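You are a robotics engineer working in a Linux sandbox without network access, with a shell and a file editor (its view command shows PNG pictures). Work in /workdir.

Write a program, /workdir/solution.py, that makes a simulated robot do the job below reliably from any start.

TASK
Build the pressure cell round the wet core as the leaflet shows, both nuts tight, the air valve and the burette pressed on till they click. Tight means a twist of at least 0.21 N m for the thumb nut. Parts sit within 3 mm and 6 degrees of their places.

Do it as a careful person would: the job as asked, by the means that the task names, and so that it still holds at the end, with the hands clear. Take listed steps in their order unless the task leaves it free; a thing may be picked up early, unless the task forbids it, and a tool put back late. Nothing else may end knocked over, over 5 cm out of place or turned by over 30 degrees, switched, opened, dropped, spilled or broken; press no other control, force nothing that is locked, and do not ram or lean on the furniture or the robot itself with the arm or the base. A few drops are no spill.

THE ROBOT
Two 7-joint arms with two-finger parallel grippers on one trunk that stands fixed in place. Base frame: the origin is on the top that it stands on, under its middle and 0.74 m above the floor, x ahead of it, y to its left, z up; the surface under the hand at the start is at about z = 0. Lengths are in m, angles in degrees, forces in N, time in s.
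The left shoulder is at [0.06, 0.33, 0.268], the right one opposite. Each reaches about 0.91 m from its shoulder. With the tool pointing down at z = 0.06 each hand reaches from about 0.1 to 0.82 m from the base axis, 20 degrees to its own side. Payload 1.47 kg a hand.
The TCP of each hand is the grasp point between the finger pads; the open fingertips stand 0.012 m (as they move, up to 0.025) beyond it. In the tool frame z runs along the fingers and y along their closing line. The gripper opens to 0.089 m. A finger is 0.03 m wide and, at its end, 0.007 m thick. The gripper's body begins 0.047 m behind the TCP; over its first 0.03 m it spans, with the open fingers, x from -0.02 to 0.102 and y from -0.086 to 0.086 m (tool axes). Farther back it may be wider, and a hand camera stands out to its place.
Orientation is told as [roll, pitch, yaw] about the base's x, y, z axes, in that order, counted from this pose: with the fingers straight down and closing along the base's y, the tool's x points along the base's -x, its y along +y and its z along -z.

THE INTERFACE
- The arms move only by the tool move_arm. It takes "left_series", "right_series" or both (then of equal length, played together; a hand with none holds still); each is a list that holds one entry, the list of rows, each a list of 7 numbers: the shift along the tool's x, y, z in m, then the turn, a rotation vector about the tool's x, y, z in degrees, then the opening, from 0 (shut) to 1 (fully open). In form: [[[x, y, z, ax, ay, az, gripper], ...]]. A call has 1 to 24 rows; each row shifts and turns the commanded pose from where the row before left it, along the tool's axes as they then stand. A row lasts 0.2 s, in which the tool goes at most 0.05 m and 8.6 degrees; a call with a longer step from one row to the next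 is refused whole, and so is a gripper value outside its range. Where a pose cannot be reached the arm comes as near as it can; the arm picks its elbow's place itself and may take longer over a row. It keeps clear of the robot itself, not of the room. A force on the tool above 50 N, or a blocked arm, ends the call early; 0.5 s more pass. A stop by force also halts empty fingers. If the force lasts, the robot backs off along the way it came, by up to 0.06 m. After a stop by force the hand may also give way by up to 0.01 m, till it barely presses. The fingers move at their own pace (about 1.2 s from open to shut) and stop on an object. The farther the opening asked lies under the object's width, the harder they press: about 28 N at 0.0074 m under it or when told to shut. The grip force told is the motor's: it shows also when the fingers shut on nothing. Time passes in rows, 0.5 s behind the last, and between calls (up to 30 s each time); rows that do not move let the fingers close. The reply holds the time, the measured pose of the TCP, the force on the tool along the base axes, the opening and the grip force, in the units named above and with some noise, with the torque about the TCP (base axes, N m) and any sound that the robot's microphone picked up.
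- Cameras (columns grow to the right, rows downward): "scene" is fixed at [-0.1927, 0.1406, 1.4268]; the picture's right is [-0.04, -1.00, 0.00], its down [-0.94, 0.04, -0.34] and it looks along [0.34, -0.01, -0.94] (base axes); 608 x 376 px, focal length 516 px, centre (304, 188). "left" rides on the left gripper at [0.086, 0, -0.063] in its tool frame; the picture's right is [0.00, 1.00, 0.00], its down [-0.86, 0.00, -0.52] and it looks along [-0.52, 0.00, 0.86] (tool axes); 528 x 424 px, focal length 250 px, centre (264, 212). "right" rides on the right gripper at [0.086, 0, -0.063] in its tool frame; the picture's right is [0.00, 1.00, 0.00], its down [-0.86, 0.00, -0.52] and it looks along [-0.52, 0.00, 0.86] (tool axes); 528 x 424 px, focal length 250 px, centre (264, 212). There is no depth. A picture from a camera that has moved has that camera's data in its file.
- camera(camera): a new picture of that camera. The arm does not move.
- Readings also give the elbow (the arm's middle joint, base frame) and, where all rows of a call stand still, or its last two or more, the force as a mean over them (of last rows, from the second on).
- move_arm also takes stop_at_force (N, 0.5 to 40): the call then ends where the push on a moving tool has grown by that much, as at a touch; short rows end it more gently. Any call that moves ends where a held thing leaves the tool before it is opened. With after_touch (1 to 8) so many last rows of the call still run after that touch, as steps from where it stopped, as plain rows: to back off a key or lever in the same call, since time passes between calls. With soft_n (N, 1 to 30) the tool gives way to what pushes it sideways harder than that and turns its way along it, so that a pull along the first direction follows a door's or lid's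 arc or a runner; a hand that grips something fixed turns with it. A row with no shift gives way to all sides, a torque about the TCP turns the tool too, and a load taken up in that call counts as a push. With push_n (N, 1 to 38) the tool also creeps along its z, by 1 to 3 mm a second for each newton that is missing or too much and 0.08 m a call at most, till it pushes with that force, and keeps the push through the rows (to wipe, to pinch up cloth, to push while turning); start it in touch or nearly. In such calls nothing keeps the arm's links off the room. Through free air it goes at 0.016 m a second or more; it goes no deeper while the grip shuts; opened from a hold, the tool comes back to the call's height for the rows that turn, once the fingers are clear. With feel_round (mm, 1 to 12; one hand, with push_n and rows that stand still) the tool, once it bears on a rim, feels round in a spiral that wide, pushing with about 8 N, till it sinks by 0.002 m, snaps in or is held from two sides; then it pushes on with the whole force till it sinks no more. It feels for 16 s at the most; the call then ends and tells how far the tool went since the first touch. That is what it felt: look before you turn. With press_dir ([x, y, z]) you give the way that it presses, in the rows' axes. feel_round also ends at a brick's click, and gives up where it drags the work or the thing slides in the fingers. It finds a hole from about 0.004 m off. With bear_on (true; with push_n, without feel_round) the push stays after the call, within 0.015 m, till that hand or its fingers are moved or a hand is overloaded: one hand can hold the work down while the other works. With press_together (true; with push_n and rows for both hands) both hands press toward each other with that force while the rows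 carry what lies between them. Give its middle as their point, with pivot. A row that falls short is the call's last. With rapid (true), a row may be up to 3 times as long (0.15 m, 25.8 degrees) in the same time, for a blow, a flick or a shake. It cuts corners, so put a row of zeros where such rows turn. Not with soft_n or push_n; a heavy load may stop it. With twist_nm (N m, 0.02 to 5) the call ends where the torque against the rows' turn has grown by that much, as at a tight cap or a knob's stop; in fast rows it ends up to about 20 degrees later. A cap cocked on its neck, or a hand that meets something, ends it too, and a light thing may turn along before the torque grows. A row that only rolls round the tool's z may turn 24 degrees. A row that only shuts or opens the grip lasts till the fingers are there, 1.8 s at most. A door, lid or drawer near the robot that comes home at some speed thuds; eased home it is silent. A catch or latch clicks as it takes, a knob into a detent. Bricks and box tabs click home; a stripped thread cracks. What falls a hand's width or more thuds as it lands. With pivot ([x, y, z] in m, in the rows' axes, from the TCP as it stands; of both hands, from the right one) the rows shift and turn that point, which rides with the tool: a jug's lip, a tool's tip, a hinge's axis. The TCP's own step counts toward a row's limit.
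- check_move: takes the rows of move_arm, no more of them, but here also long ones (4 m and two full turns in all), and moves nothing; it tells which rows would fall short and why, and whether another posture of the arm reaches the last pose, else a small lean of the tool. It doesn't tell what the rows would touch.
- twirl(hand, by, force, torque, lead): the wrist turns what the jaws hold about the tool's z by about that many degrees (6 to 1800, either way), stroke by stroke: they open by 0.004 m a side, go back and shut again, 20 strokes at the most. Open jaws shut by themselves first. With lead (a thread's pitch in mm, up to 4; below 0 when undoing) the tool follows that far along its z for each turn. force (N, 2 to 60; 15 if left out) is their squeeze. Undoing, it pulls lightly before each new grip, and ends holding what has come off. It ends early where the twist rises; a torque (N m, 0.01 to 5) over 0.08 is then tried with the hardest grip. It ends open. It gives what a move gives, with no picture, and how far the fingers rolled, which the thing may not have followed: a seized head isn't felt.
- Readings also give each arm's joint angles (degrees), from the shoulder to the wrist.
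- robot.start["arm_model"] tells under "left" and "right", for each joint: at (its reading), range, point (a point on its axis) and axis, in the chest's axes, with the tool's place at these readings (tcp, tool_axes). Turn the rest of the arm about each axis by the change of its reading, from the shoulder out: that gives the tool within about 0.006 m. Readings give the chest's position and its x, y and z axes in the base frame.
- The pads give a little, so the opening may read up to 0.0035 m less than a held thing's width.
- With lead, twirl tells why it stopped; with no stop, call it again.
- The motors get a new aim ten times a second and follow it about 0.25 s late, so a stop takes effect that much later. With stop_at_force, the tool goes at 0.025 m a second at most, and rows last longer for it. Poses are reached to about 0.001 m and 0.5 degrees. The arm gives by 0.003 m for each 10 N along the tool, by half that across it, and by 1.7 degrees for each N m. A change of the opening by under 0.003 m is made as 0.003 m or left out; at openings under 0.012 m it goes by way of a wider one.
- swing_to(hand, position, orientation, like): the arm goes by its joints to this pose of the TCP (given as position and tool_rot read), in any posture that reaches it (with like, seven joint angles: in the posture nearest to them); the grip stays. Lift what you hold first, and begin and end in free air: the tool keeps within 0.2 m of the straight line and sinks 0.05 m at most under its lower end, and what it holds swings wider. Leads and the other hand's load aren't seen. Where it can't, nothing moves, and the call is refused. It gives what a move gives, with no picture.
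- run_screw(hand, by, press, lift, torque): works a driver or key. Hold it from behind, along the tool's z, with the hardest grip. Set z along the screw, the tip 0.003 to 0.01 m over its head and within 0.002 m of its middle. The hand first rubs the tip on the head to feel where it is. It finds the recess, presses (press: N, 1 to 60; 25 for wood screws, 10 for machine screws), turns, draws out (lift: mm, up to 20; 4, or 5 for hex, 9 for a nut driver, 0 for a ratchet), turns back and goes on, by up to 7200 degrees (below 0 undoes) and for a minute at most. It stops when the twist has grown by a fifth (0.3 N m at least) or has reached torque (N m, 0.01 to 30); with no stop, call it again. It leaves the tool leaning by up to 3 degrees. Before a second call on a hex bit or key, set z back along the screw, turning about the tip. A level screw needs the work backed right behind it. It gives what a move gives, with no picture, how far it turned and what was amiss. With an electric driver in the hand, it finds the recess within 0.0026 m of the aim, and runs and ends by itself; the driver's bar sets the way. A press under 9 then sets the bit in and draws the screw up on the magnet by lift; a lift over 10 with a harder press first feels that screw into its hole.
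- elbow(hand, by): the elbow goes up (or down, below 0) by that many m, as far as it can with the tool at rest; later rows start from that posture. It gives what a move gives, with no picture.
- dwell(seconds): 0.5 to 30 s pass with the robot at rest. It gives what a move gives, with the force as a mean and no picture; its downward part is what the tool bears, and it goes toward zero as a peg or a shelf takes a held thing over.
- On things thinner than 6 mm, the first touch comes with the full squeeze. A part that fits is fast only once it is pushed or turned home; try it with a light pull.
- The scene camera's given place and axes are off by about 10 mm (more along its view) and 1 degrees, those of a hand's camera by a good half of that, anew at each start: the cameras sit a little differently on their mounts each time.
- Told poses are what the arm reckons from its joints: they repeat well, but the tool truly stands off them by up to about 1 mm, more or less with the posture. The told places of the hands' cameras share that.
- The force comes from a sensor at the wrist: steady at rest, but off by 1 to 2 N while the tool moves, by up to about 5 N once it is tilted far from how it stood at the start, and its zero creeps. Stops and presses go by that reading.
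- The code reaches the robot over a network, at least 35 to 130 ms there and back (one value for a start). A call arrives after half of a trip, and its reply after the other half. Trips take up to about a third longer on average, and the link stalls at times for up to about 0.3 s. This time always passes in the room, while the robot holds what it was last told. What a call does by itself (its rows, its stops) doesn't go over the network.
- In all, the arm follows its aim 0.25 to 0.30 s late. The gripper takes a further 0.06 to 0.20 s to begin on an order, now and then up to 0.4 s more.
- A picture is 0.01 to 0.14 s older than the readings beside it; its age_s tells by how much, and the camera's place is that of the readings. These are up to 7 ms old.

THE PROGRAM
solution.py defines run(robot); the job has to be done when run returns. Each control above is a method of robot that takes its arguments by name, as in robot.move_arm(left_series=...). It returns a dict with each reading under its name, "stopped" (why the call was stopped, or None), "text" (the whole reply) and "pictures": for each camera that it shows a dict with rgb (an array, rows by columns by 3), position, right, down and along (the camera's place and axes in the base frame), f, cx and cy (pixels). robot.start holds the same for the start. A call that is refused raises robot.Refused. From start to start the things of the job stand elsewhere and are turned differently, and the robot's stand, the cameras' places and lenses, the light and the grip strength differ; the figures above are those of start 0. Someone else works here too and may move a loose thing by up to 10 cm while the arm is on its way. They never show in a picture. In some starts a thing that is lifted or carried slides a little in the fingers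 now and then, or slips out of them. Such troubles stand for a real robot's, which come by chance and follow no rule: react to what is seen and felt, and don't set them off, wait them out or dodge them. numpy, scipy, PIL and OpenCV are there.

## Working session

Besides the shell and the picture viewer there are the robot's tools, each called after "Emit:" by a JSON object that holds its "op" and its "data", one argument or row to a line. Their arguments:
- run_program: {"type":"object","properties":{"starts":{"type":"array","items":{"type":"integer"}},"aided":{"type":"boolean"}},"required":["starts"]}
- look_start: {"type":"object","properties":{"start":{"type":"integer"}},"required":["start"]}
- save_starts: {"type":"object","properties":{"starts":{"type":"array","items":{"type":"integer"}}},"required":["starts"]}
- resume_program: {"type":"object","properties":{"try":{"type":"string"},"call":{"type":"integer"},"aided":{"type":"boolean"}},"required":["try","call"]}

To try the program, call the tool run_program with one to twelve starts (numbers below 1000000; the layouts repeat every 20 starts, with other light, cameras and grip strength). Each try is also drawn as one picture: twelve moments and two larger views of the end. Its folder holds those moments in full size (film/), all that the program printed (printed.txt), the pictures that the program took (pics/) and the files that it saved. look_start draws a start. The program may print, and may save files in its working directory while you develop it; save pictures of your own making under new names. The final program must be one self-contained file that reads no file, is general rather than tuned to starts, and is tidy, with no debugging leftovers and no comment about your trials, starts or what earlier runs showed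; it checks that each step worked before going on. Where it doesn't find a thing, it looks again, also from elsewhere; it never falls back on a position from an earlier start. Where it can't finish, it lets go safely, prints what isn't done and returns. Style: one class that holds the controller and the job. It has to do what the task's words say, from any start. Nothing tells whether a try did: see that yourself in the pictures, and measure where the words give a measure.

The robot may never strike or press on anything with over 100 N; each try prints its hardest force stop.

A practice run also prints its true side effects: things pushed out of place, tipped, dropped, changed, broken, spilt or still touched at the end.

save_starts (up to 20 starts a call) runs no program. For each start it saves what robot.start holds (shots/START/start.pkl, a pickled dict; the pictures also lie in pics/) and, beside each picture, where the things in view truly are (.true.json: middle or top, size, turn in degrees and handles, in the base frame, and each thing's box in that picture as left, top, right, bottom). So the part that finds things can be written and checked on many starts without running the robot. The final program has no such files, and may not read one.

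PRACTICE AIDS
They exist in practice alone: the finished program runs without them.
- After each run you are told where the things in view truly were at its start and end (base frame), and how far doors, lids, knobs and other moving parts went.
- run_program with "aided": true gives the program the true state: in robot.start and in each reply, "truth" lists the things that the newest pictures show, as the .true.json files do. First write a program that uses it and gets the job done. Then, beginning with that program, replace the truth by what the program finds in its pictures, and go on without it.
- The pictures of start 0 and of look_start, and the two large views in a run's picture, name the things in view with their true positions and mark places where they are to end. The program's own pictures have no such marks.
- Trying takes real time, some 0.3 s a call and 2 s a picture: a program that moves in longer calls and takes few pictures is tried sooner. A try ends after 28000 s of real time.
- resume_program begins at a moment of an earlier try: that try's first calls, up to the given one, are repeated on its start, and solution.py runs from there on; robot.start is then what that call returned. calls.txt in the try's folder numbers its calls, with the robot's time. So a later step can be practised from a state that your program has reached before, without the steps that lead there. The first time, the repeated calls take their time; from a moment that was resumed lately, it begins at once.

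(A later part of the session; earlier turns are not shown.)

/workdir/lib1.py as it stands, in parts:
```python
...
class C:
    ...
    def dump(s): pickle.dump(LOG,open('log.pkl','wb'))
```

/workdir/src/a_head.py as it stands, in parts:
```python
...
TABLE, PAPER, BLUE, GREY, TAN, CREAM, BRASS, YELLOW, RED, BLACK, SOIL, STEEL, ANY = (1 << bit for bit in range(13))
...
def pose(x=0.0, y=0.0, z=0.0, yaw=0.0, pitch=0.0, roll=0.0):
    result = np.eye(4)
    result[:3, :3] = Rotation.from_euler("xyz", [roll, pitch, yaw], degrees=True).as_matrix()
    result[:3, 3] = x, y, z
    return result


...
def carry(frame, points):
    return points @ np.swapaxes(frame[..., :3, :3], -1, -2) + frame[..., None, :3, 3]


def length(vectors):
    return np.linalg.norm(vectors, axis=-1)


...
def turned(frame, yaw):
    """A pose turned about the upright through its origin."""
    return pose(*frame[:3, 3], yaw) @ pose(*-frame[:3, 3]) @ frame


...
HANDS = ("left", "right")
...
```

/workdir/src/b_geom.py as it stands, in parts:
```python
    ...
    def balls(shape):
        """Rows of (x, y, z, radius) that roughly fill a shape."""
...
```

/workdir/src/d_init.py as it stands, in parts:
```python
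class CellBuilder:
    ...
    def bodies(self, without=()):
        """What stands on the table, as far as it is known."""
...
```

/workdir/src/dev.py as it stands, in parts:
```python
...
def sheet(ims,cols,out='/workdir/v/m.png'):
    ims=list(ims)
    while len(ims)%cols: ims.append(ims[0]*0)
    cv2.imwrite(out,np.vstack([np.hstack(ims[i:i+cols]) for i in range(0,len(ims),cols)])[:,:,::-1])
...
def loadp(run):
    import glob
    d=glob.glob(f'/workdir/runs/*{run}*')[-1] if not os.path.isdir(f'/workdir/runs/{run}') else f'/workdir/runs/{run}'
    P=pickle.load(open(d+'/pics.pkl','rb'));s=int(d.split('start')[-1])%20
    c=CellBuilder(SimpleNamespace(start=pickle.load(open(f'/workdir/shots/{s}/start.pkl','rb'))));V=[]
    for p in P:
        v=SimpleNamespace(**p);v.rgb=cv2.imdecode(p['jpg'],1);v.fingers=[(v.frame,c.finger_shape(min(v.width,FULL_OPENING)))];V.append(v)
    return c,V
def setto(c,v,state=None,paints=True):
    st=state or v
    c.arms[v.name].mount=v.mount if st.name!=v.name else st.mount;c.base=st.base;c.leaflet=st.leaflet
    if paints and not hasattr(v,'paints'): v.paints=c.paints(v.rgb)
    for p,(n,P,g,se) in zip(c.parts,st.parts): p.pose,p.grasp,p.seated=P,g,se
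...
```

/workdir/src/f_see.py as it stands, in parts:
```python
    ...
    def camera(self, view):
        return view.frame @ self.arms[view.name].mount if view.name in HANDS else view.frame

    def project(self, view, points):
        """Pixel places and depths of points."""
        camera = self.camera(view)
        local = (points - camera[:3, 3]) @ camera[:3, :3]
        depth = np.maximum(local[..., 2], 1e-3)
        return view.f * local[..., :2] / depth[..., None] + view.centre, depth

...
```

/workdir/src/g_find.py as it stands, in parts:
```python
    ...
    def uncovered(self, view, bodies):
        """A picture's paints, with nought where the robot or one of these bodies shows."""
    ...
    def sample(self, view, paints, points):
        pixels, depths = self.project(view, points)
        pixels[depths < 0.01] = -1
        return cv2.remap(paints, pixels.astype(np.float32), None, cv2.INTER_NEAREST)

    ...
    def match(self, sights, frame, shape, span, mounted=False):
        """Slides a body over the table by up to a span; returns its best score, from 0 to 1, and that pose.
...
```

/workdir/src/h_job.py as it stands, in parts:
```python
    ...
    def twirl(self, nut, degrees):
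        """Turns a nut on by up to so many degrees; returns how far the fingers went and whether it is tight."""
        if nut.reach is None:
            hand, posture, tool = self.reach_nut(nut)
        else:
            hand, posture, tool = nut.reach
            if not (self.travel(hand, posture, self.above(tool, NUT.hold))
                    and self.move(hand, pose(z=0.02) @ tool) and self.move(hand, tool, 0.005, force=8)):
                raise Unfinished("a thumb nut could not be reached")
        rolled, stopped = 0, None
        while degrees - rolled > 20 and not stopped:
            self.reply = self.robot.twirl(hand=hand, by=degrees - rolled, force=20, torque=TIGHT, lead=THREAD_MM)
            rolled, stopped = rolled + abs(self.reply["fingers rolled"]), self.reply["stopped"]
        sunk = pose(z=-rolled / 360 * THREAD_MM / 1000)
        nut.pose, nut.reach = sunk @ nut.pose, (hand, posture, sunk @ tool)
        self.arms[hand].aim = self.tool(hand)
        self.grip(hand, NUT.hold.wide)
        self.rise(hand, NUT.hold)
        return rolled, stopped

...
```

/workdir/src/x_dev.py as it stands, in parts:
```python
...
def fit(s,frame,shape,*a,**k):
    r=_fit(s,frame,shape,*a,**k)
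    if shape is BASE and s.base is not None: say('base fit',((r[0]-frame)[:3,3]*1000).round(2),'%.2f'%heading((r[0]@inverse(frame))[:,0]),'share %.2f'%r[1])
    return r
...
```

View /workdir/start0/pics/000_scene.png

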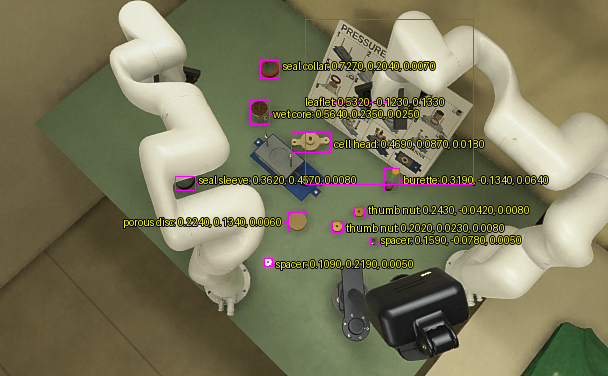

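```bash
cd /workdir; ls runs | tail -30; cat src/an.py src/t21.py src/t14.py src/tr.sh src/ov.py; ls src/*.pkl src/room* 2>/dev/null | head -30
```

```text
017_start45
017_start46
017_start47
017_start48
017_start49
018_start60
018_start63
019_start60
020_start70
021_start51
021_start52
021_start53
021_start54
021_start55
021_start56
021_start57
021_start58
021_start59
022_start81
022_start82
022_start83
022_start84
022_start85
022_start88
022_start92
022_start94
022_start96
022_start97
022_start98
022_start99
import sys,glob,re,numpy as np
for d in sorted(sum([glob.glob(f'/workdir/runs/{a}*') for a in sys.argv[1:]],[])):
    print('==',d.split('/')[-1]);cur='';out=[];L=[re.sub(' +',' ',l.strip()) for l in open(d+'/trace.txt')]
    for i,l in enumerate(L):
        o=None
        if l.startswith(('> install','> tighten')):
            if out: print(' ',cur,'|',' ; '.join(out)[:int(__import__('os').environ.get('W',600))])
            cur=(l.split('(')[1].split(',')[0].split(' ')[-1] if 'install' in l else 'tighten')+l[l.rindex(' #'):l.rindex(' w')];out=[]
        elif l.startswith('plan'): plan=l[l.index('= (')+3:l.rindex(',[')];o='plan '+plan if out or re.search(r'S\(w|,-?[1-9]\d?,0\)|009',plan) else None
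        elif l.startswith('lose'): o='LOSE'+l[5:].split('P[')[0].split(' ')[-1]+l.split('P[')[1].split(']')[0]
        elif l.startswith(('FAILED','REFUSED','CHECK','Traceback')): o=l[:15] if l[0]=='F' else l[:110]
        elif l.startswith('< pick False'): o='nopick'
        elif l.startswith('load'):
            v=np.array(l.split('[')[1].split(']')[0].split(),float);t=np.array(l.split('[')[2].split(']')[0].split(),float)
            if abs(v).max()>0.9 or abs(t).max()>1: o=f'slid{l.split()[1][4:]}{v.round(1).tolist()}/{t[1]}'
        elif "'feel_round'" in l: o='feel'+('' if 'sank and bears' in l else '?')+L[i+1][5:]
        elif l.startswith('sits') and 'False' in l: o='NOTSIT '+L[i-2]+L[i-1][-30:]
        elif l.startswith('search') and cur and out: o='s'+l.split("'")[1].split()[-1][:3]+l.split('(')[1][:4]
        elif 'heard' in l: o=l[l.index("'heard'")+9:].split("'")[1]+(l.split("stop_at_force': ")[1].split('}')[0] if 'stop_at_force' in l else '')
        elif l.startswith('< twirl'): o=l[9:].split(',')[0]+('' if 'None' in l else 'T' if 'rose' in l else l[12:90])
        elif "'stop_at_force': 8" in l and 'stopped' in l: o='TOUCH'+l.split()[0]
        elif l.startswith('< insert') and 'P[' not in l: o='noinsert'
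        if o: out.append(o)
    if out: print(' ',cur,'|',' ; '.join(out)[:int(__import__('os').environ.get('W',600))])
from dev import *
def setq(c,h,q):
    c.reply=dict(c.reply);c.reply[h+'_joint angles']=list(q)
for run,n,kind in (('022_start97',184,HEAD),('022_start85',231,NUT)):
    c=state(run,n);p=[p for p in c.parts if p.kind is kind and not p.seated][0];seat=c.base@pose(*[(x,0,z) for x,z in kind.seats][-1])
    if p.pose is None: p.pose=pose(0.013,-0.123)
    if kind is NUT: p.pose=pose(0.013,-0.123)
    h,st,q=c.plan(p,seat,set());T=c.grasp_pose(p,st);p.grasp=inverse(T)@p.pose;c.arms[h].load=p;setq(c,h,q);o=c.other(h)
    if not c.arms[o].parked: setq(c,o,REST);c.arms[o].parked=True
    c.reply[h+'_gripper_width']=st.hold.width
    pl=c.placings(h,p,st.hold,p.grasp,next(c.destinations(p,seat)));e=pl[0][2];print(h,st[1:],q.round(),e.round(),c.joints(o))
    Q=np.linspace(q,e,10);print(c.clearance(h,Q,st.hold.width,(p.grasp,p.shape),floor=c.floor));print(c.chain(h,Q)[0][:,:3,3].round(2).tolist())
    print([np.round(r).tolist() for r,_ in zip(c.routes(h,e),range(2))])
from dev import *
import t5lib
for s in sys.argv[1:]:
    f=f'/workdir/src/room{s}.pkl'
    if not os.path.exists(f):
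        class B(t5lib.B):
            def circle_base(s,h): s.views+=[v for v in s.cal if v.name==h];return []
            def fit(s,f,sh,views,*a,**k): return CellBuilder.fit(s,f,sh,views or s.views,*a,**k)
        c,V,TR=load(f'017_start{s}');c.__class__=B;c.pend=[[v for v in V if v.tag=='survey']];c.cal=[v for v in V if v.tag=='cal'];c.sc=[];c.reply=c.robot.start
        c.learn_room();c.spot_parts();print(c.sc);tp=truth_parts(TR)
        for p in c.parts:
            if p.pose is None: p.pose=[q for q in tp if q.kind is p.kind and all(o.pose is None or length((o.pose-q.pose)[:2,3])>0.01 for o in c.parts)][0].pose
        pickle.dump({x:y for x,y in vars(c).items() if x not in('robot','parts','views','overview','pend','cal')}|{'parts':[dict(vars(p),kind=p.kind.name,shape=None) for p in c.parts]},open(f,'wb'))
    c=state(None,f);print(s,c.base[:2,3],heading(c.base[:,0]))
    for k in KINDS:
        for p,(x,z) in zip([p for p in c.parts if p.kind is k],k.seats):
            seat=c.base@pose(x,0,z)
            for n in range(4):
              t=time.time()
              try:
                h,st,q=c.plan(p,seat,set());T=c.grasp_pose(p,st)
                for j,goals in enumerate(c.destinations(p,seat)):
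                    pl=c.placings(h,p,st.hold,inverse(T)@p.pose,goals)
                    if pl: break
                m=c.rate(h,[T],p,st.hold,st.hold.wide)[0][0]
                if j or n or m<1.3 or pl[0][0]<1.3 or (abs(st.tilt)>20 and k is not VALVE): print('  ',k.name,p.pose[:2,3].round(2),h,st.hold.pinch,st.hold.low,st[1:],round(m,2),'->',j,pl[0][1][:2,3].round(2) if j else '',len(pl),round(pl[0][0],2),round(time.time()-t,1))
                p.pose=pl[0][1]
                if j==0: break
              except Unfinished as e: print('  ',e,p.pose[:2,3]);break
            p.pose=seat;p.seated=True
grep -v "> find_parts\|> pick\|> approach\|> release\|> deliver\|< approach True\|< pick True\|< insert P\|> feel_round" /workdir/runs/$1/trace.txt | sed 's/^ *//; s/  */ /g; s/move_arm //; s/stopped in row/row/; s/stop_at_force/f/' | cut -c1-${2:-170}
from dev import *
# ov.py run views cols scale [crop x0,y0,x1,y1 | c] [raw]
c,V=loadp(sys.argv[1]);I=[]
for t in sys.argv[2].split(','):
    a=t.split('-');I+=range(int(a[0]),min(int(a[-1])+1,len(V)))
crop=None if len(sys.argv)<6 or sys.argv[5]=='n' else (144,110,384,330) if sys.argv[5]=='c' else eval(sys.argv[5])
if len(sys.argv)>6:
    import dev;dev.draw=lambda c,v,B,sc:cv2.resize(v.rgb,None,fx=sc,fy=sc,interpolation=cv2.INTER_CUBIC)
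sheet([overlay(c,V,i,float(sys.argv[4]),crop) for i in I],int(sys.argv[3]))
src/cal.pkl
src/room40.pkl
src/room40.pkl
src/room41.pkl
src/room41.pkl
src/room42.pkl
src/room42.pkl
src/room43.pkl
src/room43.pkl
src/room44.pkl
src/room44.pkl
src/room45.pkl
src/room45.pkl
src/room46.pkl
src/room46.pkl
src/room47.pkl
src/room47.pkl
src/room48.pkl
src/room48.pkl
src/room49.pkl
src/room49.pkl
src/room51.pkl
src/room51.pkl
src/room52.pkl
src/room52.pkl
src/room53.pkl
src/room53.pkl
src/room54.pkl
src/room54.pkl
src/room55.pkl
```

```bash
cd /workdir/src; sed -i 's/by=degrees - rolled,/by=min(degrees - rolled, 1800),/' h_job.py; time python t21.py; W=700 python an.py 022
```

```text
left (60, -30, 0) [117. -38.   0. 153.  -1.  96.  -3.] [ 67. -33.   0. 152. -33.  67. -71.] [  0. -52.   0. 107.   0. 125.   0.]
[ 0.0363  0.013  -0.0033 -0.0123 -0.0152  0.0003  0.0231  0.043   0.0453  0.0503]
[[-0.0, 0.2, 0.21], [0.02, 0.17, 0.21], [0.05, 0.15, 0.2], [0.07, 0.13, 0.2], [0.11, 0.12, 0.2], [0.14, 0.11, 0.2], [0.17, 0.1, 0.21], [0.2, 0.1, 0.21], [0.24, 0.1, 0.21], [0.27, 0.11, 0.22]]
[]
right (165, 15, 0) [114. -46.   0. 159. -12.  78. 133.] [ 61.  16.   0.  97. -16.  64.  83.] [  0. -52.   0. 107.   0. 125.   0.]
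[ 0.0454  0.0074 -0.0344 -0.05   -0.0047  0.0285  0.0719  0.0642  0.072   0.077 ]
[[0.02, -0.12, 0.2], [0.03, -0.09, 0.22], [0.05, -0.05, 0.23], [0.07, -0.01, 0.25], [0.11, 0.03, 0.26], [0.15, 0.07, 0.26], [0.2, 0.1, 0.26], [0.25, 0.12, 0.26], [0.31, 0.14, 0.25], [0.38, 0.14, 0.23]]
[[[116.0, -44.0, 0.0, 130.0, -12.0, 104.0, 129.0], [61.0, -35.0, 0.0, 120.0, 0.0, 95.0, 108.0], [61.0, 16.0, 0.0, 97.0, -16.0, 64.0, 83.0]], [[116.0, -44.0, 0.0, 130.0, -12.0, 104.0, 129.0], [61.0, -35.0, 0.0, 120.0, 0.0, 95.0, 83.0], [61.0, 16.0, 0.0, 97.0, -16.0, 64.0, 83.0]]]
== 022_start81
  spacer #157 | plan right,S(255,-30,0) ; feel -1.2 side [1.07 2.56]
  spacer #184 | feel -1.1 side [-0.19 -0.82]
  nut #208 | plan left,S(105,-15,0) ; feel? -1.6 side [0.29 0.37]
  tighten #259 | REFUSED twirl {'hand': 'left', 'by': 1900, 'force': 20, 'torque': 0.3, 'lead': 1.0} 1900 is not a number from 
== 022_start82
  disc #39 | thud ; FAILED travel ( ; LOSEdisc,0.4146 0.1807 0.2014 ; sdis0,No ; sdis0.30 ; sdis0.43 ; plan left,S(300,0,0)
  core #107 | feel -0.8 side [-0.21 -1.35]
  head #156 | slid55[1.2, -0.0, 6.0]/0.4
  spacer #204 | plan left,S(105,-30,0) ; feel -1.1 side [-3.04 -0.52]
  nut #229 | slid76[0.9, 0.0, 2.0]/0.3 ; slid77[0.9, -0.1, 2.9]/0.9 ; feel 1.8 side [0.25 0.12]
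  tighten #285 | REFUSED twirl {'hand': 'left', 'by': 1900, 'force': 20, 'torque': 0.3, 'lead': 1.0} 1900 is not a number from 
== 022_start83
  disc #39 | feel -0.3 side [-1.54 0.07]
  sleeve #64 | thud ; FAILED travel ( ; LOSEsleeve,0.4324 0.2197 0.2101 ; ssle0,No ; ssle0.36 ; ssle0.34 ; ssle0.35 ; ssle0.41 ; plan left,S(180,0,0) ; slid36[0.1, -0.1, -5.1]/-4.7 ; slid37[0.7, -0.4, -1.0]/-1.5 ; feel? 5.5 side [-2.11 0.02] ; feel 4.7 side [-2.26 2.64] ; feel 5.3 side [-0.61 1.36] ; plan left,S(210,0,0) ; feel -0.6 side [0.46 0.2 ]
  core #162 | thud ; FAILED travel ( ; LOSEcore,0.4925 0.1953 0.237  ; scor0,No ; scor0.38 ; scor0.49 ; plan left,S(75,0,0) ; feel -0.0 side [-0.99 1.69]
  collar #206 | feel 1.9 side [1.41 0.62]
  head #229 | LOSEhead,0.2573 0.2384 0.2062 ; shea0,No ; shea0.52 ; plan right,S(225,15,0)
  spacer #273 | feel -2.1 side [-0.58 -1.47]
  tighten #370 | REFUSED twirl {'hand': 'right', 'by': 1900, 'force': 20, 'torque': 0.3, 'lead': 1.0} 1900 is not a number from
== 022_start84
  disc #39 | thud ; LOSEdisc,0.5154 0.1348 0.2015 ; sdis0,No ; sdis0.61 ; plan right,S(165,0,0) ; slid26[-0.4, 0.3, -0.3]/-1.4
  sleeve #79 | thud ; FAILED travel ( ; LOSEsleeve,0.5527 0.2671 0.2354 ; ssle0,No ; ssle0.24 ; ssle0.25 ; ssle0.25 ; ssle0.27 ; ssle0.25 ; ssle0.25 ; ssle0.25 ; ssle0.25 ; ssle0.25 ; ssle0.24 ; ssle0.25 ; ssle0.25 ; ssle0.27 ; ssle0.27 ; ssle0.27 ; ssle0.26 ; ssle0.26 ; ssle0.26 ; ssle0.27 ; ssle0.27 ; ssle0.27 ; ssle0.27 ; ssle0.26 ; ssle0.26 ; ssle0.26 ; ssle0.26 ; ssle0.27 ; ssle0.27 ; ssle0.27 ; ssle0.27 ; ssle0.27 ; ssle0.27 ; ssle0.27 ; ssle0.27 ; ssle0.27 ; ssle0.27 ; ssle0.27 ; ssle0.27 ; ssle0.27 ; ssle0.27 ; ssle0.27 ; ssle0.27 ; ssle0.27 ; ssle0.27 ; ssle0.27 ; ssle0.27 ; ssle0.28
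== 022_start85
  core #89 | feel? -0.4 side [-0.61 -1.84]
  collar #114 | feel 0.2 side [ 0.14 -0.23]
  spacer #185 | plan left,S(210,-30,0) ; LOSEnut, 0.0675 -0.1092 0.  ; feel -3.2 side [-3.26 -0.25]
  nut #231 | plan right,S(315,-30,0) ; LOSEnut, 0.0521 -0.1815 0.  ; nopick ; snut0.37 ; snut0.26 ; snut0.26 ; snut0.37 ; FAILED travel ( ; FAILED travel ( ; FAILED travel ( ; FAILED look_at  ; FAILED travel ( ; FAILED travel ( ; FAILED travel ( ; FAILED look_at  ; snut0.37 ; FAILED travel ( ; snut0.45 ; plan right,S(330,-15,0) ; FAILED travel ( ; FAILED travel ( ; FAILED travel ( ; FAILED travel ( ; FAILED travel ( ; FAILED travel (
== 022_start88
  sleeve #63 | slid28[0.6, -0.6, -1.4]/-1.2
  collar #111 | plan left,S(w0.013,low0.002,180,-15,0) ; TOUCH#118 ; nopick ; plan left,S(w0.013,low0.002,135,-15,0) ; TOUCH#126 ; nopick ; plan left,S(w0.013,low0.002,45,15,0) ; TOUCH#134 ; nopick ; plan right,S(w0.013,low0.002,120,-15,0) ; slid48[2.6, 0.1, -6.6]/5.2 ; plan right,S(255,0,0) ; feel? 0.0 side [2.36 1.08]
  spacer #203 | plan right,S(195,-30,0) ; slid67[0.1, 0.0, -1.0]/0.3 ; feel 9.9 side [-0.98 -2.8 ] ; slid69[0.2, -0.0, 1.0]/-2.7 ; plan right,S(195,0,0) ; feel -3.4 side [-0.3 -0.49]
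  spacer #273 | feel -1.5 side [-1.03 -0.37]
  nut #322 | feel -0.8 side [-0.07 -0.49]
  tighten #347 | REFUSED twirl {'hand': 'right', 'by': 1900, 'force': 20, 'torque': 0.3, 'lead': 1.0} 1900 is not a number from
== 022_start92
  disc #38 | slid21[0.5, -0.2, -0.1]/-1.4
  sleeve #63 | feel -1.1 side [-0.94 -2.43]
  core #88 | feel -0.7 side [-3.1 -0.48]
  collar #113 | feel 0.9 side [-1.81 0.67]
  spacer #162 | plan left,S(135,-15,0) ; feel -3.6 side [ 1.03 -0.09]
  spacer #187 | plan left,S(240,-15,0) ; feel -1.4 side [-1.09 0.12]
  nut #210 | plan right,S(315,-15,0) ; feel? -1.0 side [ 1.94 -1.83]
  nut #237 | plan right,S(195,-30,0) ; feel -0.2 side [-3.14 3.45]
  tighten #262 | REFUSED twirl {'hand': 'right', 'by': 1900, 'force': 20, 'torque': 0.3, 'lead': 1.0} 1900 is not a number from
== 022_start94
  disc #40 | FAILED look_at  ; scor0.06 ; sspa0.23 ; FAILED look_at  ; FAILED travel ( ; FAILED travel ( ; scor0.18 ; sspa0.22 ; FAILED look_at  ; scor0.17 ; sspa0.21 ; plan left,S(270,0,0) ; slid25[1.2, -0.2, -0.6]/-0.9
  sleeve #77 | FAILED look_at  ; scor0.06 ; sspa0.40 ; FAILED look_at  ; scor0.07 ; FAILED look_at  ; scor0.13 ; plan right,S(w0.007,low0.002,135,-15,0) ; slid34[-7.4, -0.3, -1.1]/-2.7 ; scor0,No ; plan right,S(225,0,0) ; feel -0.6 side [ 0.82 -1.08]
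  core #129 | FAILED look_at  ; scor0.09 ; FAILED look_at  ; scor0.10 ; FAILED look_at  ; scor0.08 ; scor0.05 ; scor0.06 ; scor0.45 ; plan left,S(345,0,0) ; LOSEcore,0.3126 0.4486 0.  ; nopick ; scor0.47 ; plan left,S(330,0,0)
  collar #178 | feel -0.5 side [1.88 3.44]
  head #205 | feel -0.4 side [-0.73 -1.92]
  spacer #231 | plan right,S(120,15,0) ; LOSE(spacer,-0.0583 -0.2714 0. 
  spacer #256 | plan right,S(210,-15,0) ; feel -2.5 side [ 1.24 -1.42]
  nut #305 | slid96[0.2, 0.0, -1.2]/-0.5
  tighten #331 | REFUSED twirl {'hand': 'left', 'by': 1900, 'force': 20, 'torque': 0.3, 'lead': 1.0} 1900 is not a number from 
== 022_start96
  disc #39 | plan left,S(w0.053,low0.002,270,-15,0) ; slid21[1.3, -0.6, -2.7]/1.4 ; plan left,S(240,0,0)
  sleeve #85 | feel -0.3 side [1.07 2.6 ]
  core #110 | feel 0.5 side [2.53 0.46]
  collar #135 | plan left,S(w0.013,low0.002,90,-30,0) ; slid47[-0.4, -0.1, 0.3]/-8.2 ; plan left,S(90,0,0) ; feel 0.2 side [ 0.71 -0.82]
  spacer #201 | feel -1.9 side [0.66 0.33]
  spacer #226 | plan left,S(60,-30,0) ; FAILED travel ( ; nopick ; plan left,S(105,-30,0) ; feel 8.4 side [-1.93 2.66] ; slid75[-0.1, -0.1, 1.0]/-2.5 ; plan left,S(120,0,0)
  nut #296 | plan left,S(165,-30,0) ; feel 0.3 side [-3.59 1.38]
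  nut #321 | feel -4.4 side [2.31 0.81]
  tighten #346 | REFUSED twirl {'hand': 'left', 'by': 1900, 'force': 20, 'torque': 0.3, 'lead': 1.0} 1900 is not a number from 
== 022_start97
  disc #38 | plan left,S(w0.053,low0.002,180,-15,0) ; LOSEdisc,0.2464 0.3917 0.  ; nopick ; sdis0.06 ; sdis0.28 ; sdis0.34 ; sdis0.42 ; plan left,S(w0.053,low0.002,180,-15,0) ; slid27[1.1, -0.6, -2.5]/1.1 ; plan left,S(165,0,0) ; LOSEdisc,0.3344 0.2681 0.  ; nopick ; sdis0.32 ; sdis0.51 ; plan left,S(165,0,0)
  sleeve #106 | feel 0.9 side [-0.68 0.16]
  core #131 | slid51[1.7, 0.2, -1.8]/-0.9
  collar #157 | feel 0.6 side [-0.49 0.07]
  head #184 | plan left,S(60,-30,0) ; FAILED travel ( ; FAILED travel ( ; FAILED travel ( ; FAILED travel (
== 022_start98
  sleeve #61 | TOUCH#68 ; nopick ; plan left,S(225,0,0) ; LOSEsleeve,0.6045 0.2941 0.  ; nopick ; ssle0.42 ; plan left,S(225,0,0)
  core #95 | plan left,S(195,-15,0) ; feel 0.1 side [-3.51 -1.09]
  collar #119 | feel 0.1 side [-0.38 -0.52]
  head #144 | plan right,S(180,-15,0) ; slid51[0.2, -0.0, -1.1]/0.7
  spacer #170 | plan right,S(315,-30,0) ; feel -2.4 side [2.4 0.94]
  spacer #195 | plan right,S(165,-30,0) ; CHECK right hand would fall short: row 8, 9 (row 8: the arm would meet the robot's body; short by 0.015 m and  ; nopick ; plan left,S(165,-30,0) ; CHECK left hand would fall short: row 8, 9 (row 8: the arm would meet the robot's body; short by 0.016 m and 0 ; nopick ; plan left,S(165,-45,0) ; CHECK left hand would fall short: row 8, 9 (row 8: the arm would meet the robot's body; short by 0.006 m and 0 ; nopick ; plan left,S(345,45,0) ; CHECK left hand would fall short: row 8, 9 (row 8: the arm would meet the robot's body; short by 0.006 m and 0 ; nopick ; plan right,S(345,45,0) ; LOSE(spacer, 0.0705 -0.019 0.  ; nopick ; sspa0.35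 ; sspa0.35 ; sspa0.36 ; FAILED trave
== 022_start99
  core #88 | feel -0.7 side [-0.12 0.3 ]
  nut #232 | plan left,S(135,-15,0)
  tighten #256 | REFUSED twirl {'hand': 'left', 'by': 1900, 'force': 20, 'torque': 0.3, 'lead': 1.0} 1900 is not a number from 
real	0m2.557s
user	0m2.569s
sys	0m0.131s
```

```bash
cd /workdir/src; sh tr.sh 022_start97 200 | sed -n '1,60p' | cut -c1-200; cat ../runs/022_start97/printed.txt | head -20; ls ../runs/022_start97
```

```text
> learn_room () t=0 #0 w=0
search [] 7 (0.4548,P[ 0.4602 -0.0064 0. ]/62)
search [] 7 (0.3867,P[0.2707 0.1054 0. ]/0)
base fit [1.78 4.83 0. ] 0.95 share 0.85
base fit [ 0.28 0.23 -0. ] -0.06 share 0.92
base fit [-0.32 -0.23 -0. ] 0.12 share 0.89
base fit [0.04 0.02 0. ] 0.01 share 0.89
> install (porous disc,P[0. 0. 0.03]/0) t=61 #38 w=115
search ['cell head'] 19 (0.5072,P[-0.0006 0.1985 0. ]/0)
search ['wet core'] 19 (0.5812,P[0.3094 0.4635 0. ]/0)
search ['porous disc'] 19 (0.6701,P[0.2448 0.394 0. ]/0)
search ['seal collar'] 19 (0.5662,P[0.2198 0.1955 0. ]/0)
search ['seal sleeve'] 19 (0.6492,P[0.56 0.3107 0. ]/0)
search ['air valve'] 19 (0.6612,P[ 0.2833 -0.0737 0.011 ]/90)
search ['burette'] 19 (0.3804,P[ 0.0598 -0.0533 0. ]/0)
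search ['thumb nut'] 19 (0.6855,P[0.1118 0.1292 0. ]/0)
search ['thumb nut'] 19 (0.5565,P[ 0.1855 -0.279 0. ]/0)
search ['spacer'] 19 (0.5571,P[ 0.3292 -0.2202 0. ]/0)
search ['spacer'] 19 (0.554,P[ 0.2179 -0.0309 0. ]/0)
plan (porous disc,P[0.2725 0.1102 0.03 ]/0,0) = (left,S(w0.053,low0.002,180,-15,0),[-15 -45 0 157 -4 82 -14])
measure (porous disc,(view17)) P[0.2464 0.3916 0. ]/0 0.9667
measure (porous disc,(view17,view18)) P[0.2464 0.3917 0. ]/0 0.9421
#46 {'f': 8} [0.2404, 0.3919, 0.0265] [0.2, -15.0, 179.8] w 0.0668 F [0.0, 0.2, 0.0] M [-0.03, -0.01, 0.0] {}
lose (porous disc,P[0.2464 0.3917 0. ]/0) = None
< approach False
< pick False
search ['porous disc'] 1 (0.06939,P[0.2308 0.396 0. ]/0)
search ['porous disc'] 2 (0.2808,P[0.2433 0.3923 0. ]/0)
search ['porous disc'] 3 (0.3471,P[0.2439 0.3927 0. ]/0)
search ['porous disc'] 4 (0.4294,P[0.2434 0.3923 0. ]/0)
plan (porous disc,P[0.2725 0.1102 0.03 ]/0,0) = (left,S(w0.053,low0.002,180,-15,0),[-15 -45 0 157 -4 82 -14])
measure (porous disc,(view23)) P[0.2463 0.3915 0. ]/0 0.9667
measure (porous disc,(view23,view24)) P[0.2465 0.3917 0. ]/0 0.9463
#61 {'f': 8} [0.2408, 0.3918, 0.0273] [-0.1, -15.2, -179.7] w 0.0668 F [0.1, 0.3, 0.2] M [-0.05, 0.0, 0.0] {}
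measure (porous disc,(view24,view25)) P[0.2456 0.3922 0. ]/0 0.6071
#63 {'f': 8} [0.2398, 0.3918, 0.0261] [-0.1, -15.2, -179.7] w 0.0668 F [0.0, 0.1, 0.1] M [-0.02, -0.01, -0.01] {}
measure (porous disc,(view26)) P[0.2455 0.3915 0. ]/0 0.5161
load view27 shift [ 1.12 -0.56 -2.54] turn [-0. 1.1 0. ]
#71 {'f': 4} [0.3287, 0.2682, 0.0275] [-0.1, -16.3, 180.0] w 0.0528 F [-0.2, 0.4, 0.5] M [-0.06, -0.01, 0.0] {'stopped': 'row 9 (left hand): the force on th'}
plan (porous disc,P[0.2725 0.1102 0.03 ]/0,0) = (left,S(165,0,0),[ 13 -37 0 154 0 63 -2])
measure (porous disc,(view28)) P[0.3347 0.2679 0. ]/0 0.9259
measure (porous disc,(view28,view29)) P[0.3344 0.2681 0. ]/0 0.9306
#80 {'f': 8} [0.3347, 0.2681, 0.0277] [-0.1, 0.0, 164.8] w 0.0676 F [-0.2, 0.0, 0.7] M [0.02, -0.03, -0.01] {}
lose (porous disc,P[0.3344 0.2681 0. ]/0) = None
< approach False
< pick False
search ['porous disc'] 1 (0.3206,P[0.389 0.2411 0. ]/0)
search ['porous disc'] 2 (0.5126,P[0.3879 0.2409 0. ]/0)
plan (porous disc,P[0.2725 0.1102 0.03 ]/0,0) = (left,S(165,0,0),[ 15 -24 0 145 0 59 0])
measure (porous disc,(view32)) P[0.3872 0.2403 0. ]/0 0.9512
measure (porous disc,(view32,view33)) P[0.3873 0.2412 0. ]/0 0.894
#91 {'f': 8} [0.3875, 0.2412, 0.0275] [0.0, 0.1, 165.0] w 0.0676 F [0.0, 0.0, 0.7] M [0.0, -0.02, -0.01] {}
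measure (porous disc,(view33,view34)) P[0.3869 0.2411 0. ]/0 0.6881
#93 {'f': 8} [0.3877, 0.2412, 0.0277] [0.0, 0.1, 165.0] w 0.0676 F [-0.1, 0.0, 0.7] M [0.01, -0.02, -0.01] {}
measure (porous disc,(view35)) P[0.3863 0.2413 0. ]/0 0.6133
> insert (left,porous disc,P[0.2725 0.1102 0.03 ]/0) t=154 #98 w=292
load view36 shift [ 0.3 -0.16 0. ] turn [ 0. 0. -0.]
load view37 shift [ 0.24 -0.46 0. ] turn [ 0. -0. -0.]
base fit [ 0.09 -0.13 1.04] 0.12 share 0.81
settle (left,P[0.2722 0.1092 0.0658]/0) = P[ 0. -0.0001 0. ]/0
Stopped: the cell head could not be set down. Not done: fit the cell head, fit the spacer, fit the spacer, fit the thumb nut, fit the thumb nut, tighten the thumb nuts, fit the air valve, fit the burette.
END cpu=40 wall=600
calls.txt
film
film.png
pics
pics.pkl
printed.txt
solution.py
state106.pkl
state131.pkl
state157.pkl
state184.pkl
state38.pkl
trace.txt
```

```bash
cd /workdir/src; python ov.py 022_start97 18,19,25,26,27,30 3 1 n
```

```text
(no output)
```

View /workdir/v/m.png

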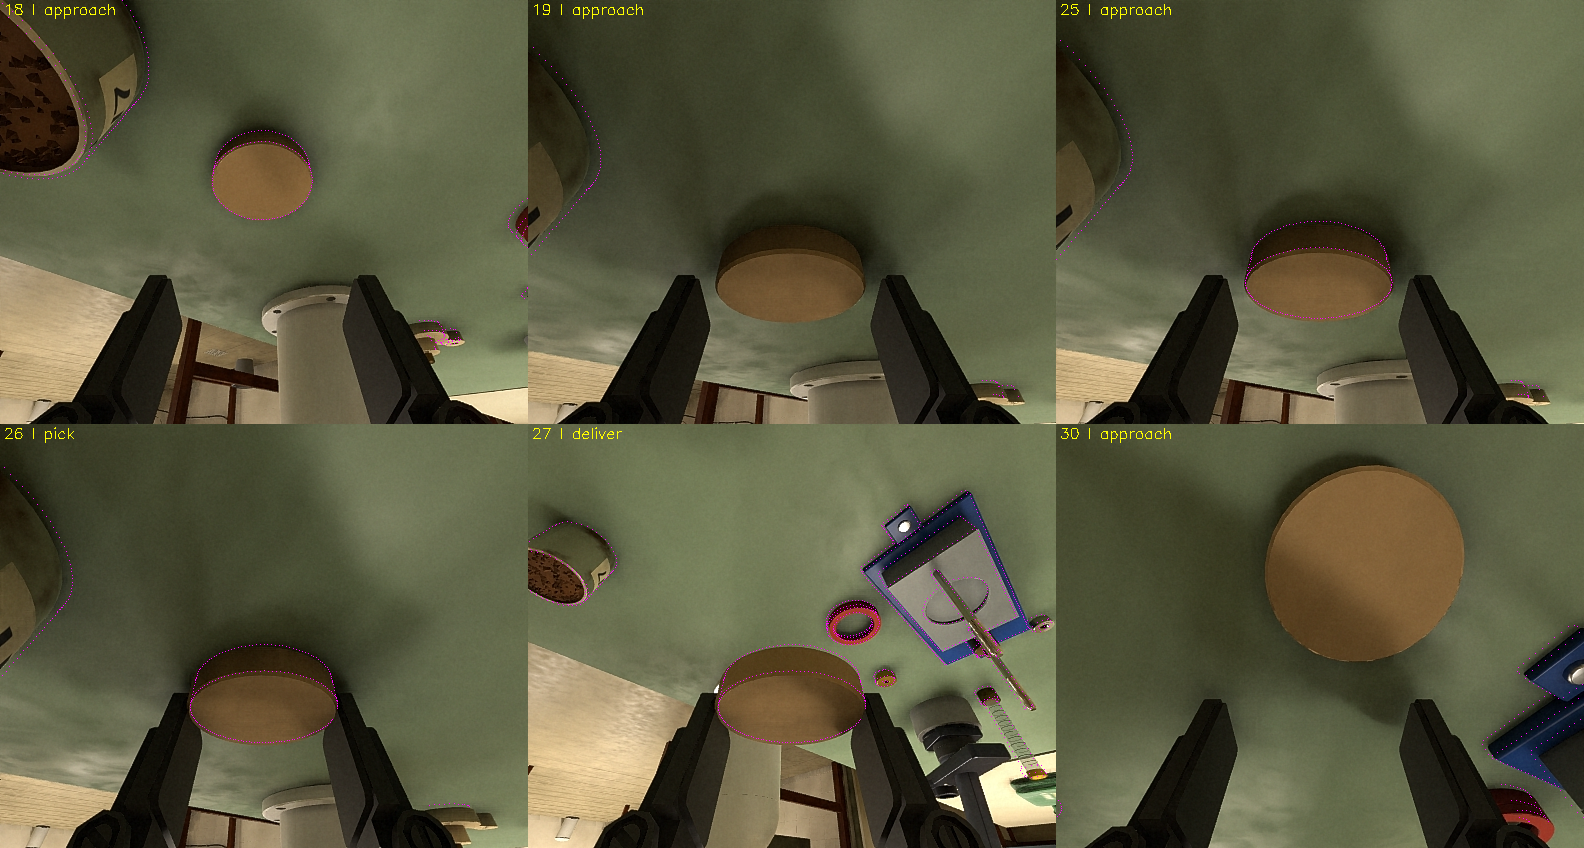

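```bash
cd /workdir/src; cat > t22.py <<'E'
from dev import *
import glob
ims=[]
for d in sorted(glob.glob('/workdir/runs/022*')):
    c,V=loadp(d.split('/')[-1])
    for h in HANDS:
        M=[v for v in V if v.name==h][-1].mount;c.arms[h].mount=M
        vs=[v for v in V if v.name==h and v.width>0.0885]
        Y,Z=np.meshgrid(np.arange(0.03,0.07,1e-4),np.arange(0.02,-0.012,-1e-4));row=[]
        for sg in (-1,1):
            P=np.dstack([0*Y+0.008,sg*Y,Z]);acc=[]
            for v in vs:
                u=c.project(v,carry(v.frame,P))[0];acc.append(cv2.remap(v.rgb,u.astype(np.float32),None,cv2.INTER_CUBIC))
            row.append(np.median(acc,0).astype(np.uint8))
        ims.append((d[-2:]+h[0],M,row,np.mean([v.width for v in vs])))
pickle.dump(ims,open('/workdir/v/fing.pkl','wb'))
sheet([np.clip(np.hstack([r[0][:,::-1],r[1]]).astype(float)*1.8,0,255).astype(np.uint8)[::2,::2] for n,M,r,w in ims],4)
for n,M,r,w in ims: print(n,(M[:3,3]*1000).round(1),round(w,4),end=' | ')
E
python t22.py
```

```text
81l [ 81.9   0.9 -54.3] 0.0889 | 81r [ 85.1  -2.6 -67.5] 0.0889 | 82l [ 90.6  -2.8 -64.3] 0.0888 | 82r [ 93.3  -3.1 -76.7] 0.0888 | 83l [ 88.    3.3 -65.9] 0.089 | 83r [ 96.3  -0.1 -76.2] 0.089 | 84l [ 83.9  -3.4 -59.7] 0.0889 | 84r [ 81.9   4.3 -61.3] 0.0889 | 85l [ 91.    4.7 -64.5] 0.0888 | 85r [ 80.7  -6.  -64.2] 0.0888 | 88l [ 82.2   6.2 -49. ] 0.0888 | 88r [ 86.5  -3.3 -68.8] 0.0888 | 92l [ 97.6  -2.5 -72.4] 0.0888 | 92r [ 82.3  -3.4 -64.6] 0.0888 | 94l [ 87.5   0.5 -69.4] 0.0888 | 94r [ 83.   -4.1 -68.3] 0.0888 | 96l [ 80.6   2.1 -65.8] 0.0887 | 96r [ 86.4  -0.6 -63.8] 0.0887 | 97l [ 81.8  -0.3 -50.5] 0.0888 | 97r [ 88.4   2.7 -69.2] 0.0888 | 98l [ 83.5  -1.4 -66. ] 0.0888 | 98r [ 85.   -3.3 -62.8] 0.0888 | 99l [ 89.5   3.3 -63.1] 0.0888 | 99r [ 86.4   0.7 -63.3]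 0.0888 | 
```

View /workdir/v/m.png

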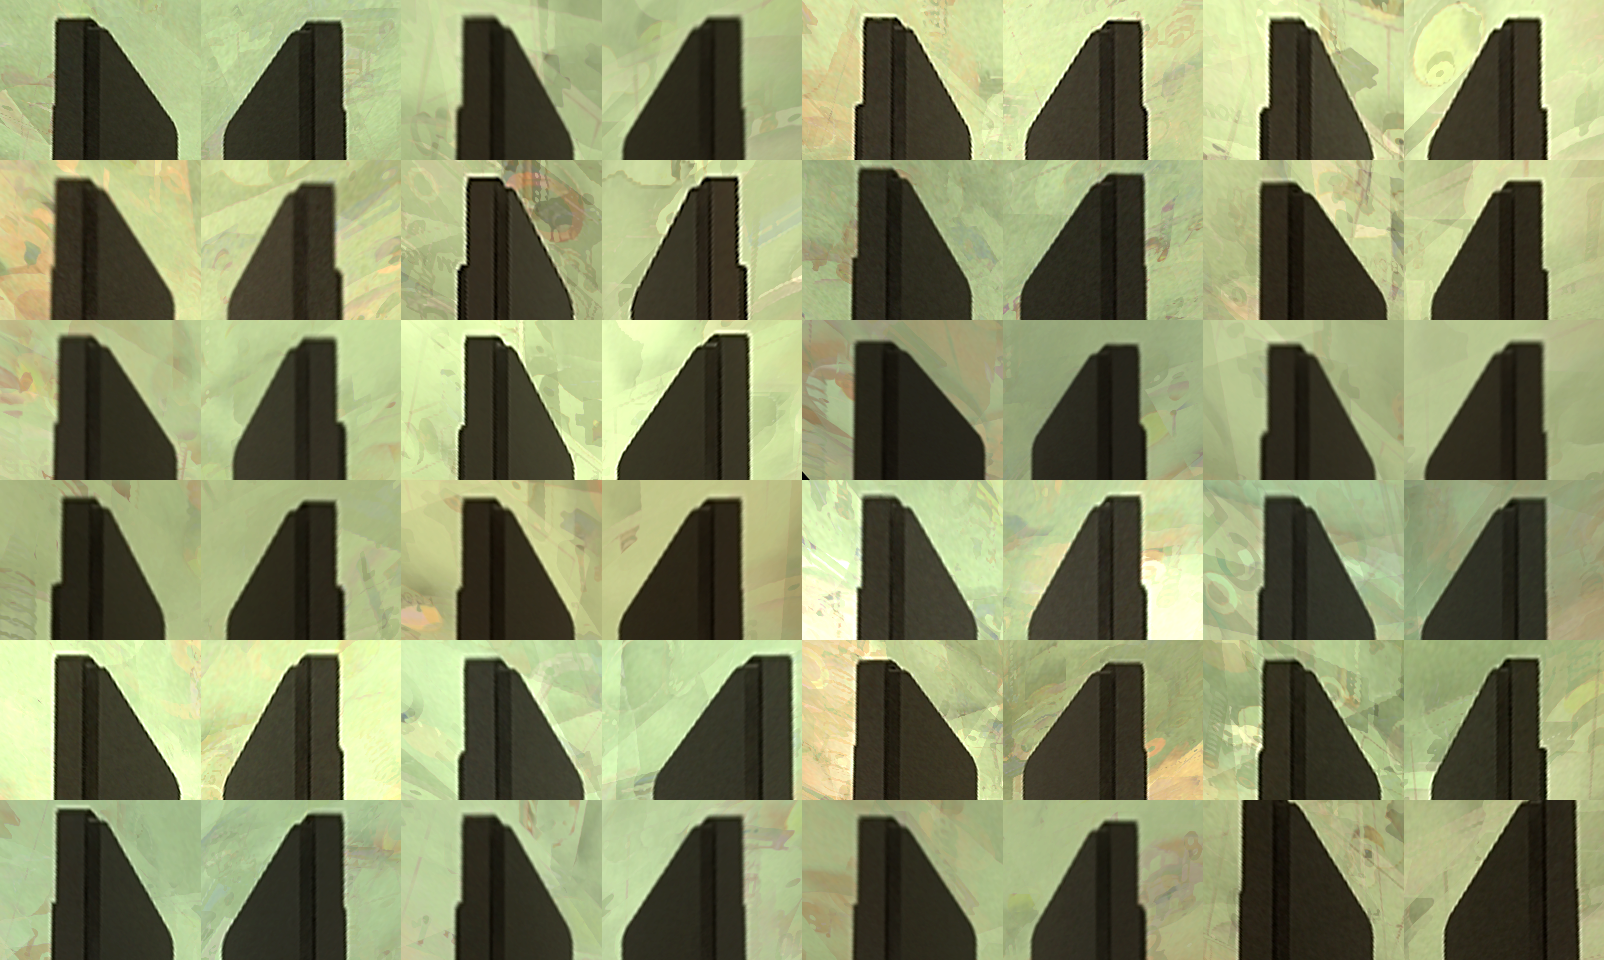

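```bash
cd /workdir/src; cat > t23.py <<'E'
from dev import *
import glob
R=[]
for d in sorted(glob.glob('/workdir/runs/022*')):
    c,V=loadp(d.split('/')[-1])
    for view in V:
        if not view.ctx.endswith('approach'): continue
        setto(c,view);self=c
        for part in self.parts:
            if part.pose is None or part.seated or part.grasp is not None: continue
            others = self.bodies([part]);paints = self.uncovered(view, others)
            marks = carry(part.pose, np.array([solid.middle + solid.half * side for solid in part.shape for side in product((-1, 1), repeat=3)]))
            if (self.sample(view, paints, marks[None]) > 0).mean() > 0.7:
                for off in (0,1):
                    P=part.pose if not off else turned(pose(0.06),0)@part.pose
                    if off and (self.sample(view, paints, marks[None]+[0.06,0,0]) > 0).mean()<0.7: continue
                    m=self.match([(view, paints)], P, part.shape, 0.008)[0]
                    e=self.fit(P, part.shape, [view], [0.003, 0.003, 0.001, 0, 0, 0], (7, 4, 3), others)[1] if m<0.2 else 1
                    tb=(self.sample(view,paints,carry(P,self.balls(part.shape)[:,:3])[None])==TABLE).mean()
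                    R.append((d[-2:],view.n,part.kind.name,off,round(m,2),round(e,2),round(tb,2),round(length(P[:3,3]-c.camera(view)[:3,3]),2)))
pickle.dump(R,open('/workdir/v/rc.pkl','wb'))
print(len(R),sum(r[3] for r in R))
print([r[:3]+r[4:] for r in R if not r[3] and r[4]<0.12 and r[5]<0.65].__repr__().replace('np.float64',''))
print('moved',np.percentile([r[4:7] for r in R if r[3]],[5,25,50,75,90,95],axis=0))
E
time python t23.py
```

```text
1153 475
[('85', 61, 'thumb nut', (0.05), (0.34), (0.0), (0.2)), ('85', 75, 'thumb nut', (0.01), (0.01), (0.95), (0.11)), ('94', 49, 'wet core', (0.01), (0.05), (0.99), (0.2)), ('94', 71, 'spacer', (0.01), (0.0), (1.0), (0.32)), ('97', 30, 'porous disc', (0.08), (0.06), (0.88), (0.11)), ('98', 25, 'seal sleeve', (0.06), (0.07), (1.0), (0.28)), ('98', 66, 'spacer', (0.11), (0.22), (0.0), (0.19))]
moved [[0.01  0.    0.371]
 [0.01  0.    0.925]
 [0.01  0.03  1.   ]
 [0.06  0.08  1.   ]
 [0.116 0.13  1.   ]
 [0.15  0.15  1.   ]]
real	0m48.341s
user	0m48.206s
sys	0m0.460s
```

```bash
cd /workdir/src; sh tr.sh 022_start98 200 | grep -A14 "install (seal sleeve"; sh tr.sh 022_start94 150 | sed -n '1,34p'; python ov.py 022_start98 22-27 3 0.8 n; cp ../v/m.png ../v/m1.png; python ov.py 022_start94 0-4,17-19 4 0.75 n
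```

```text
> install (seal sleeve,P[0. 0. 0.034]/0) t=105 #61 w=209
plan (seal sleeve,P[0.3432 0.1805 0.034 ]/0,0) = (left,S(270,0,0),[ 4 11 0 108 0 61 94])
measure (seal sleeve,(view23)) P[0.6043 0.2939 0. ]/0 0.8095
measure (seal sleeve,(view23,view24)) P[0.6045 0.2941 0. ]/0 0.8634
#68 {'f': 8} [0.5783, 0.2938, 0.0371] [0.0, 0.2, -90.0] w 0.0221 F [-0.2, -0.7, 1.3] M [0.01, -0.01, 0.01] {'stopped': 'row 13 (left hand): the force on t'}
< approach False
< pick False
plan (seal sleeve,P[0.3432 0.1805 0.034 ]/0,15) = (left,S(225,0,0),[ 2 12 0 106 0 62 47])
lose (seal sleeve,P[0.6045 0.2941 0. ]/0) = None
< approach False
< pick False
search ['seal sleeve'] 1 (0.4209,P[0.5554 0.3196 0. ]/0)
plan (seal sleeve,P[0.3432 0.1805 0.034 ]/0,15) = (left,S(225,0,0),[ -1 3 0 118 0 59 44])
measure (seal sleeve,(view26)) P[0.5559 0.3191 0. ]/0 0.8095
measure (seal sleeve,(view26,view27)) P[0.5558 0.3191 0. ]/0 0.8617
> learn_room () t=0 #0 w=0
search [] 7 (0.2697,P[0.4 0.0242 0. ]/62)
search [] 7 (0.361,P[0.2164 0.0679 0. ]/0)
base fit [-1.51 2.19 0. ] -0.44 share 0.86
base fit [-0.06 0.12 -0. ] 0.12 share 0.90
base fit [ 0.03 -0.09 0. ] 0.02 share 0.90
base fit [-0.01 0.01 0. ] 0.07 share 0.89
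> install (porous disc,P[0. 0. 0.03]/0) t=66 #40 w=113
search ['cell head'] 19 (0.7217,P[ 0.1158 -0.0401 0. ]/0)
search ['wet core'] 19 (0.0837,P[-0.0388 -0.3793 0. ]/0)
search ['porous disc'] 19 (0.7412,P[ 0.331 -0.0711 0. ]/0)
search ['seal collar'] 19 (0.4302,P[0.1705 0.195 0. ]/0)
search ['seal sleeve'] 19 (0.4077,P[0.2322 0.3153 0. ]/0)
search ['air valve'] 19 (0.5048,P[ 0.0093 -0.2327 0.011 ]/90)
search ['burette'] 19 (0.4223,P[ 0.259 -0.2057 0. ]/0)
search ['thumb nut'] 19 (0.7234,P[ 0.3516 -0.1806 0. ]/0)
search ['thumb nut'] 19 (0.4247,P[ 0.2851 -0.27 0. ]/0)
search ['spacer'] 19 (0.6976,P[ 0.0386 -0.1549 0. ]/0)
search ['spacer'] 19 (0.1677,P[-0.2088 -0.3424 0. ]/0)
FAILED look_at (left,arr,0.33,68.21,25)
search ['wet core'] 20 (0.06142,P[-0.0099 -0.3324 0. ]/0)
search ['spacer'] 20 (0.2327,P[-0.0448 -0.3532 0. ]/0)
FAILED look_at (left,arr,0.33,-21.79,25)
FAILED travel (right,[166 -13 0 134 4 66 26],P[-0.2956 -0.2597 0.1977]/9)
FAILED travel (right,[158 -21 0 142 7 65 42],P[-0.2525 -0.2308 0.1977]/9)
search ['wet core'] 21 (0.1808,P[ 0.2598 -0.6298 0. ]/0)
search ['spacer'] 21 (0.2208,P[-0.0438 -0.3548 0. ]/0)
FAILED look_at (left,arr,0.33,158.2,25)
search ['wet core'] 22 (0.1733,P[ 0.2598 -0.6298 0. ]/0)
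search ['spacer'] 22 (0.2104,P[0.2843 0.1487 0. ]/0)
plan (porous disc,P[0.2149 0.0701 0.03 ]/0,0) = (left,S(270,0,0),[ 56 4 0 117 0 59 146])
measure (porous disc,(view20)) P[ 0.3297 -0.0696 0. ]/0 0.9221
measure (porous disc,(view20,view21)) P[ 0.3294 -0.07 0. ]/0 0.9239
#60 {'f': 8} [0.3298, -0.0697, 0.0276] [-0.1, 0.0, -90.0] w 0.0668 F [-0.1, -0.2, -0.3] M [0.02, -0.03, 0.01] {}
```

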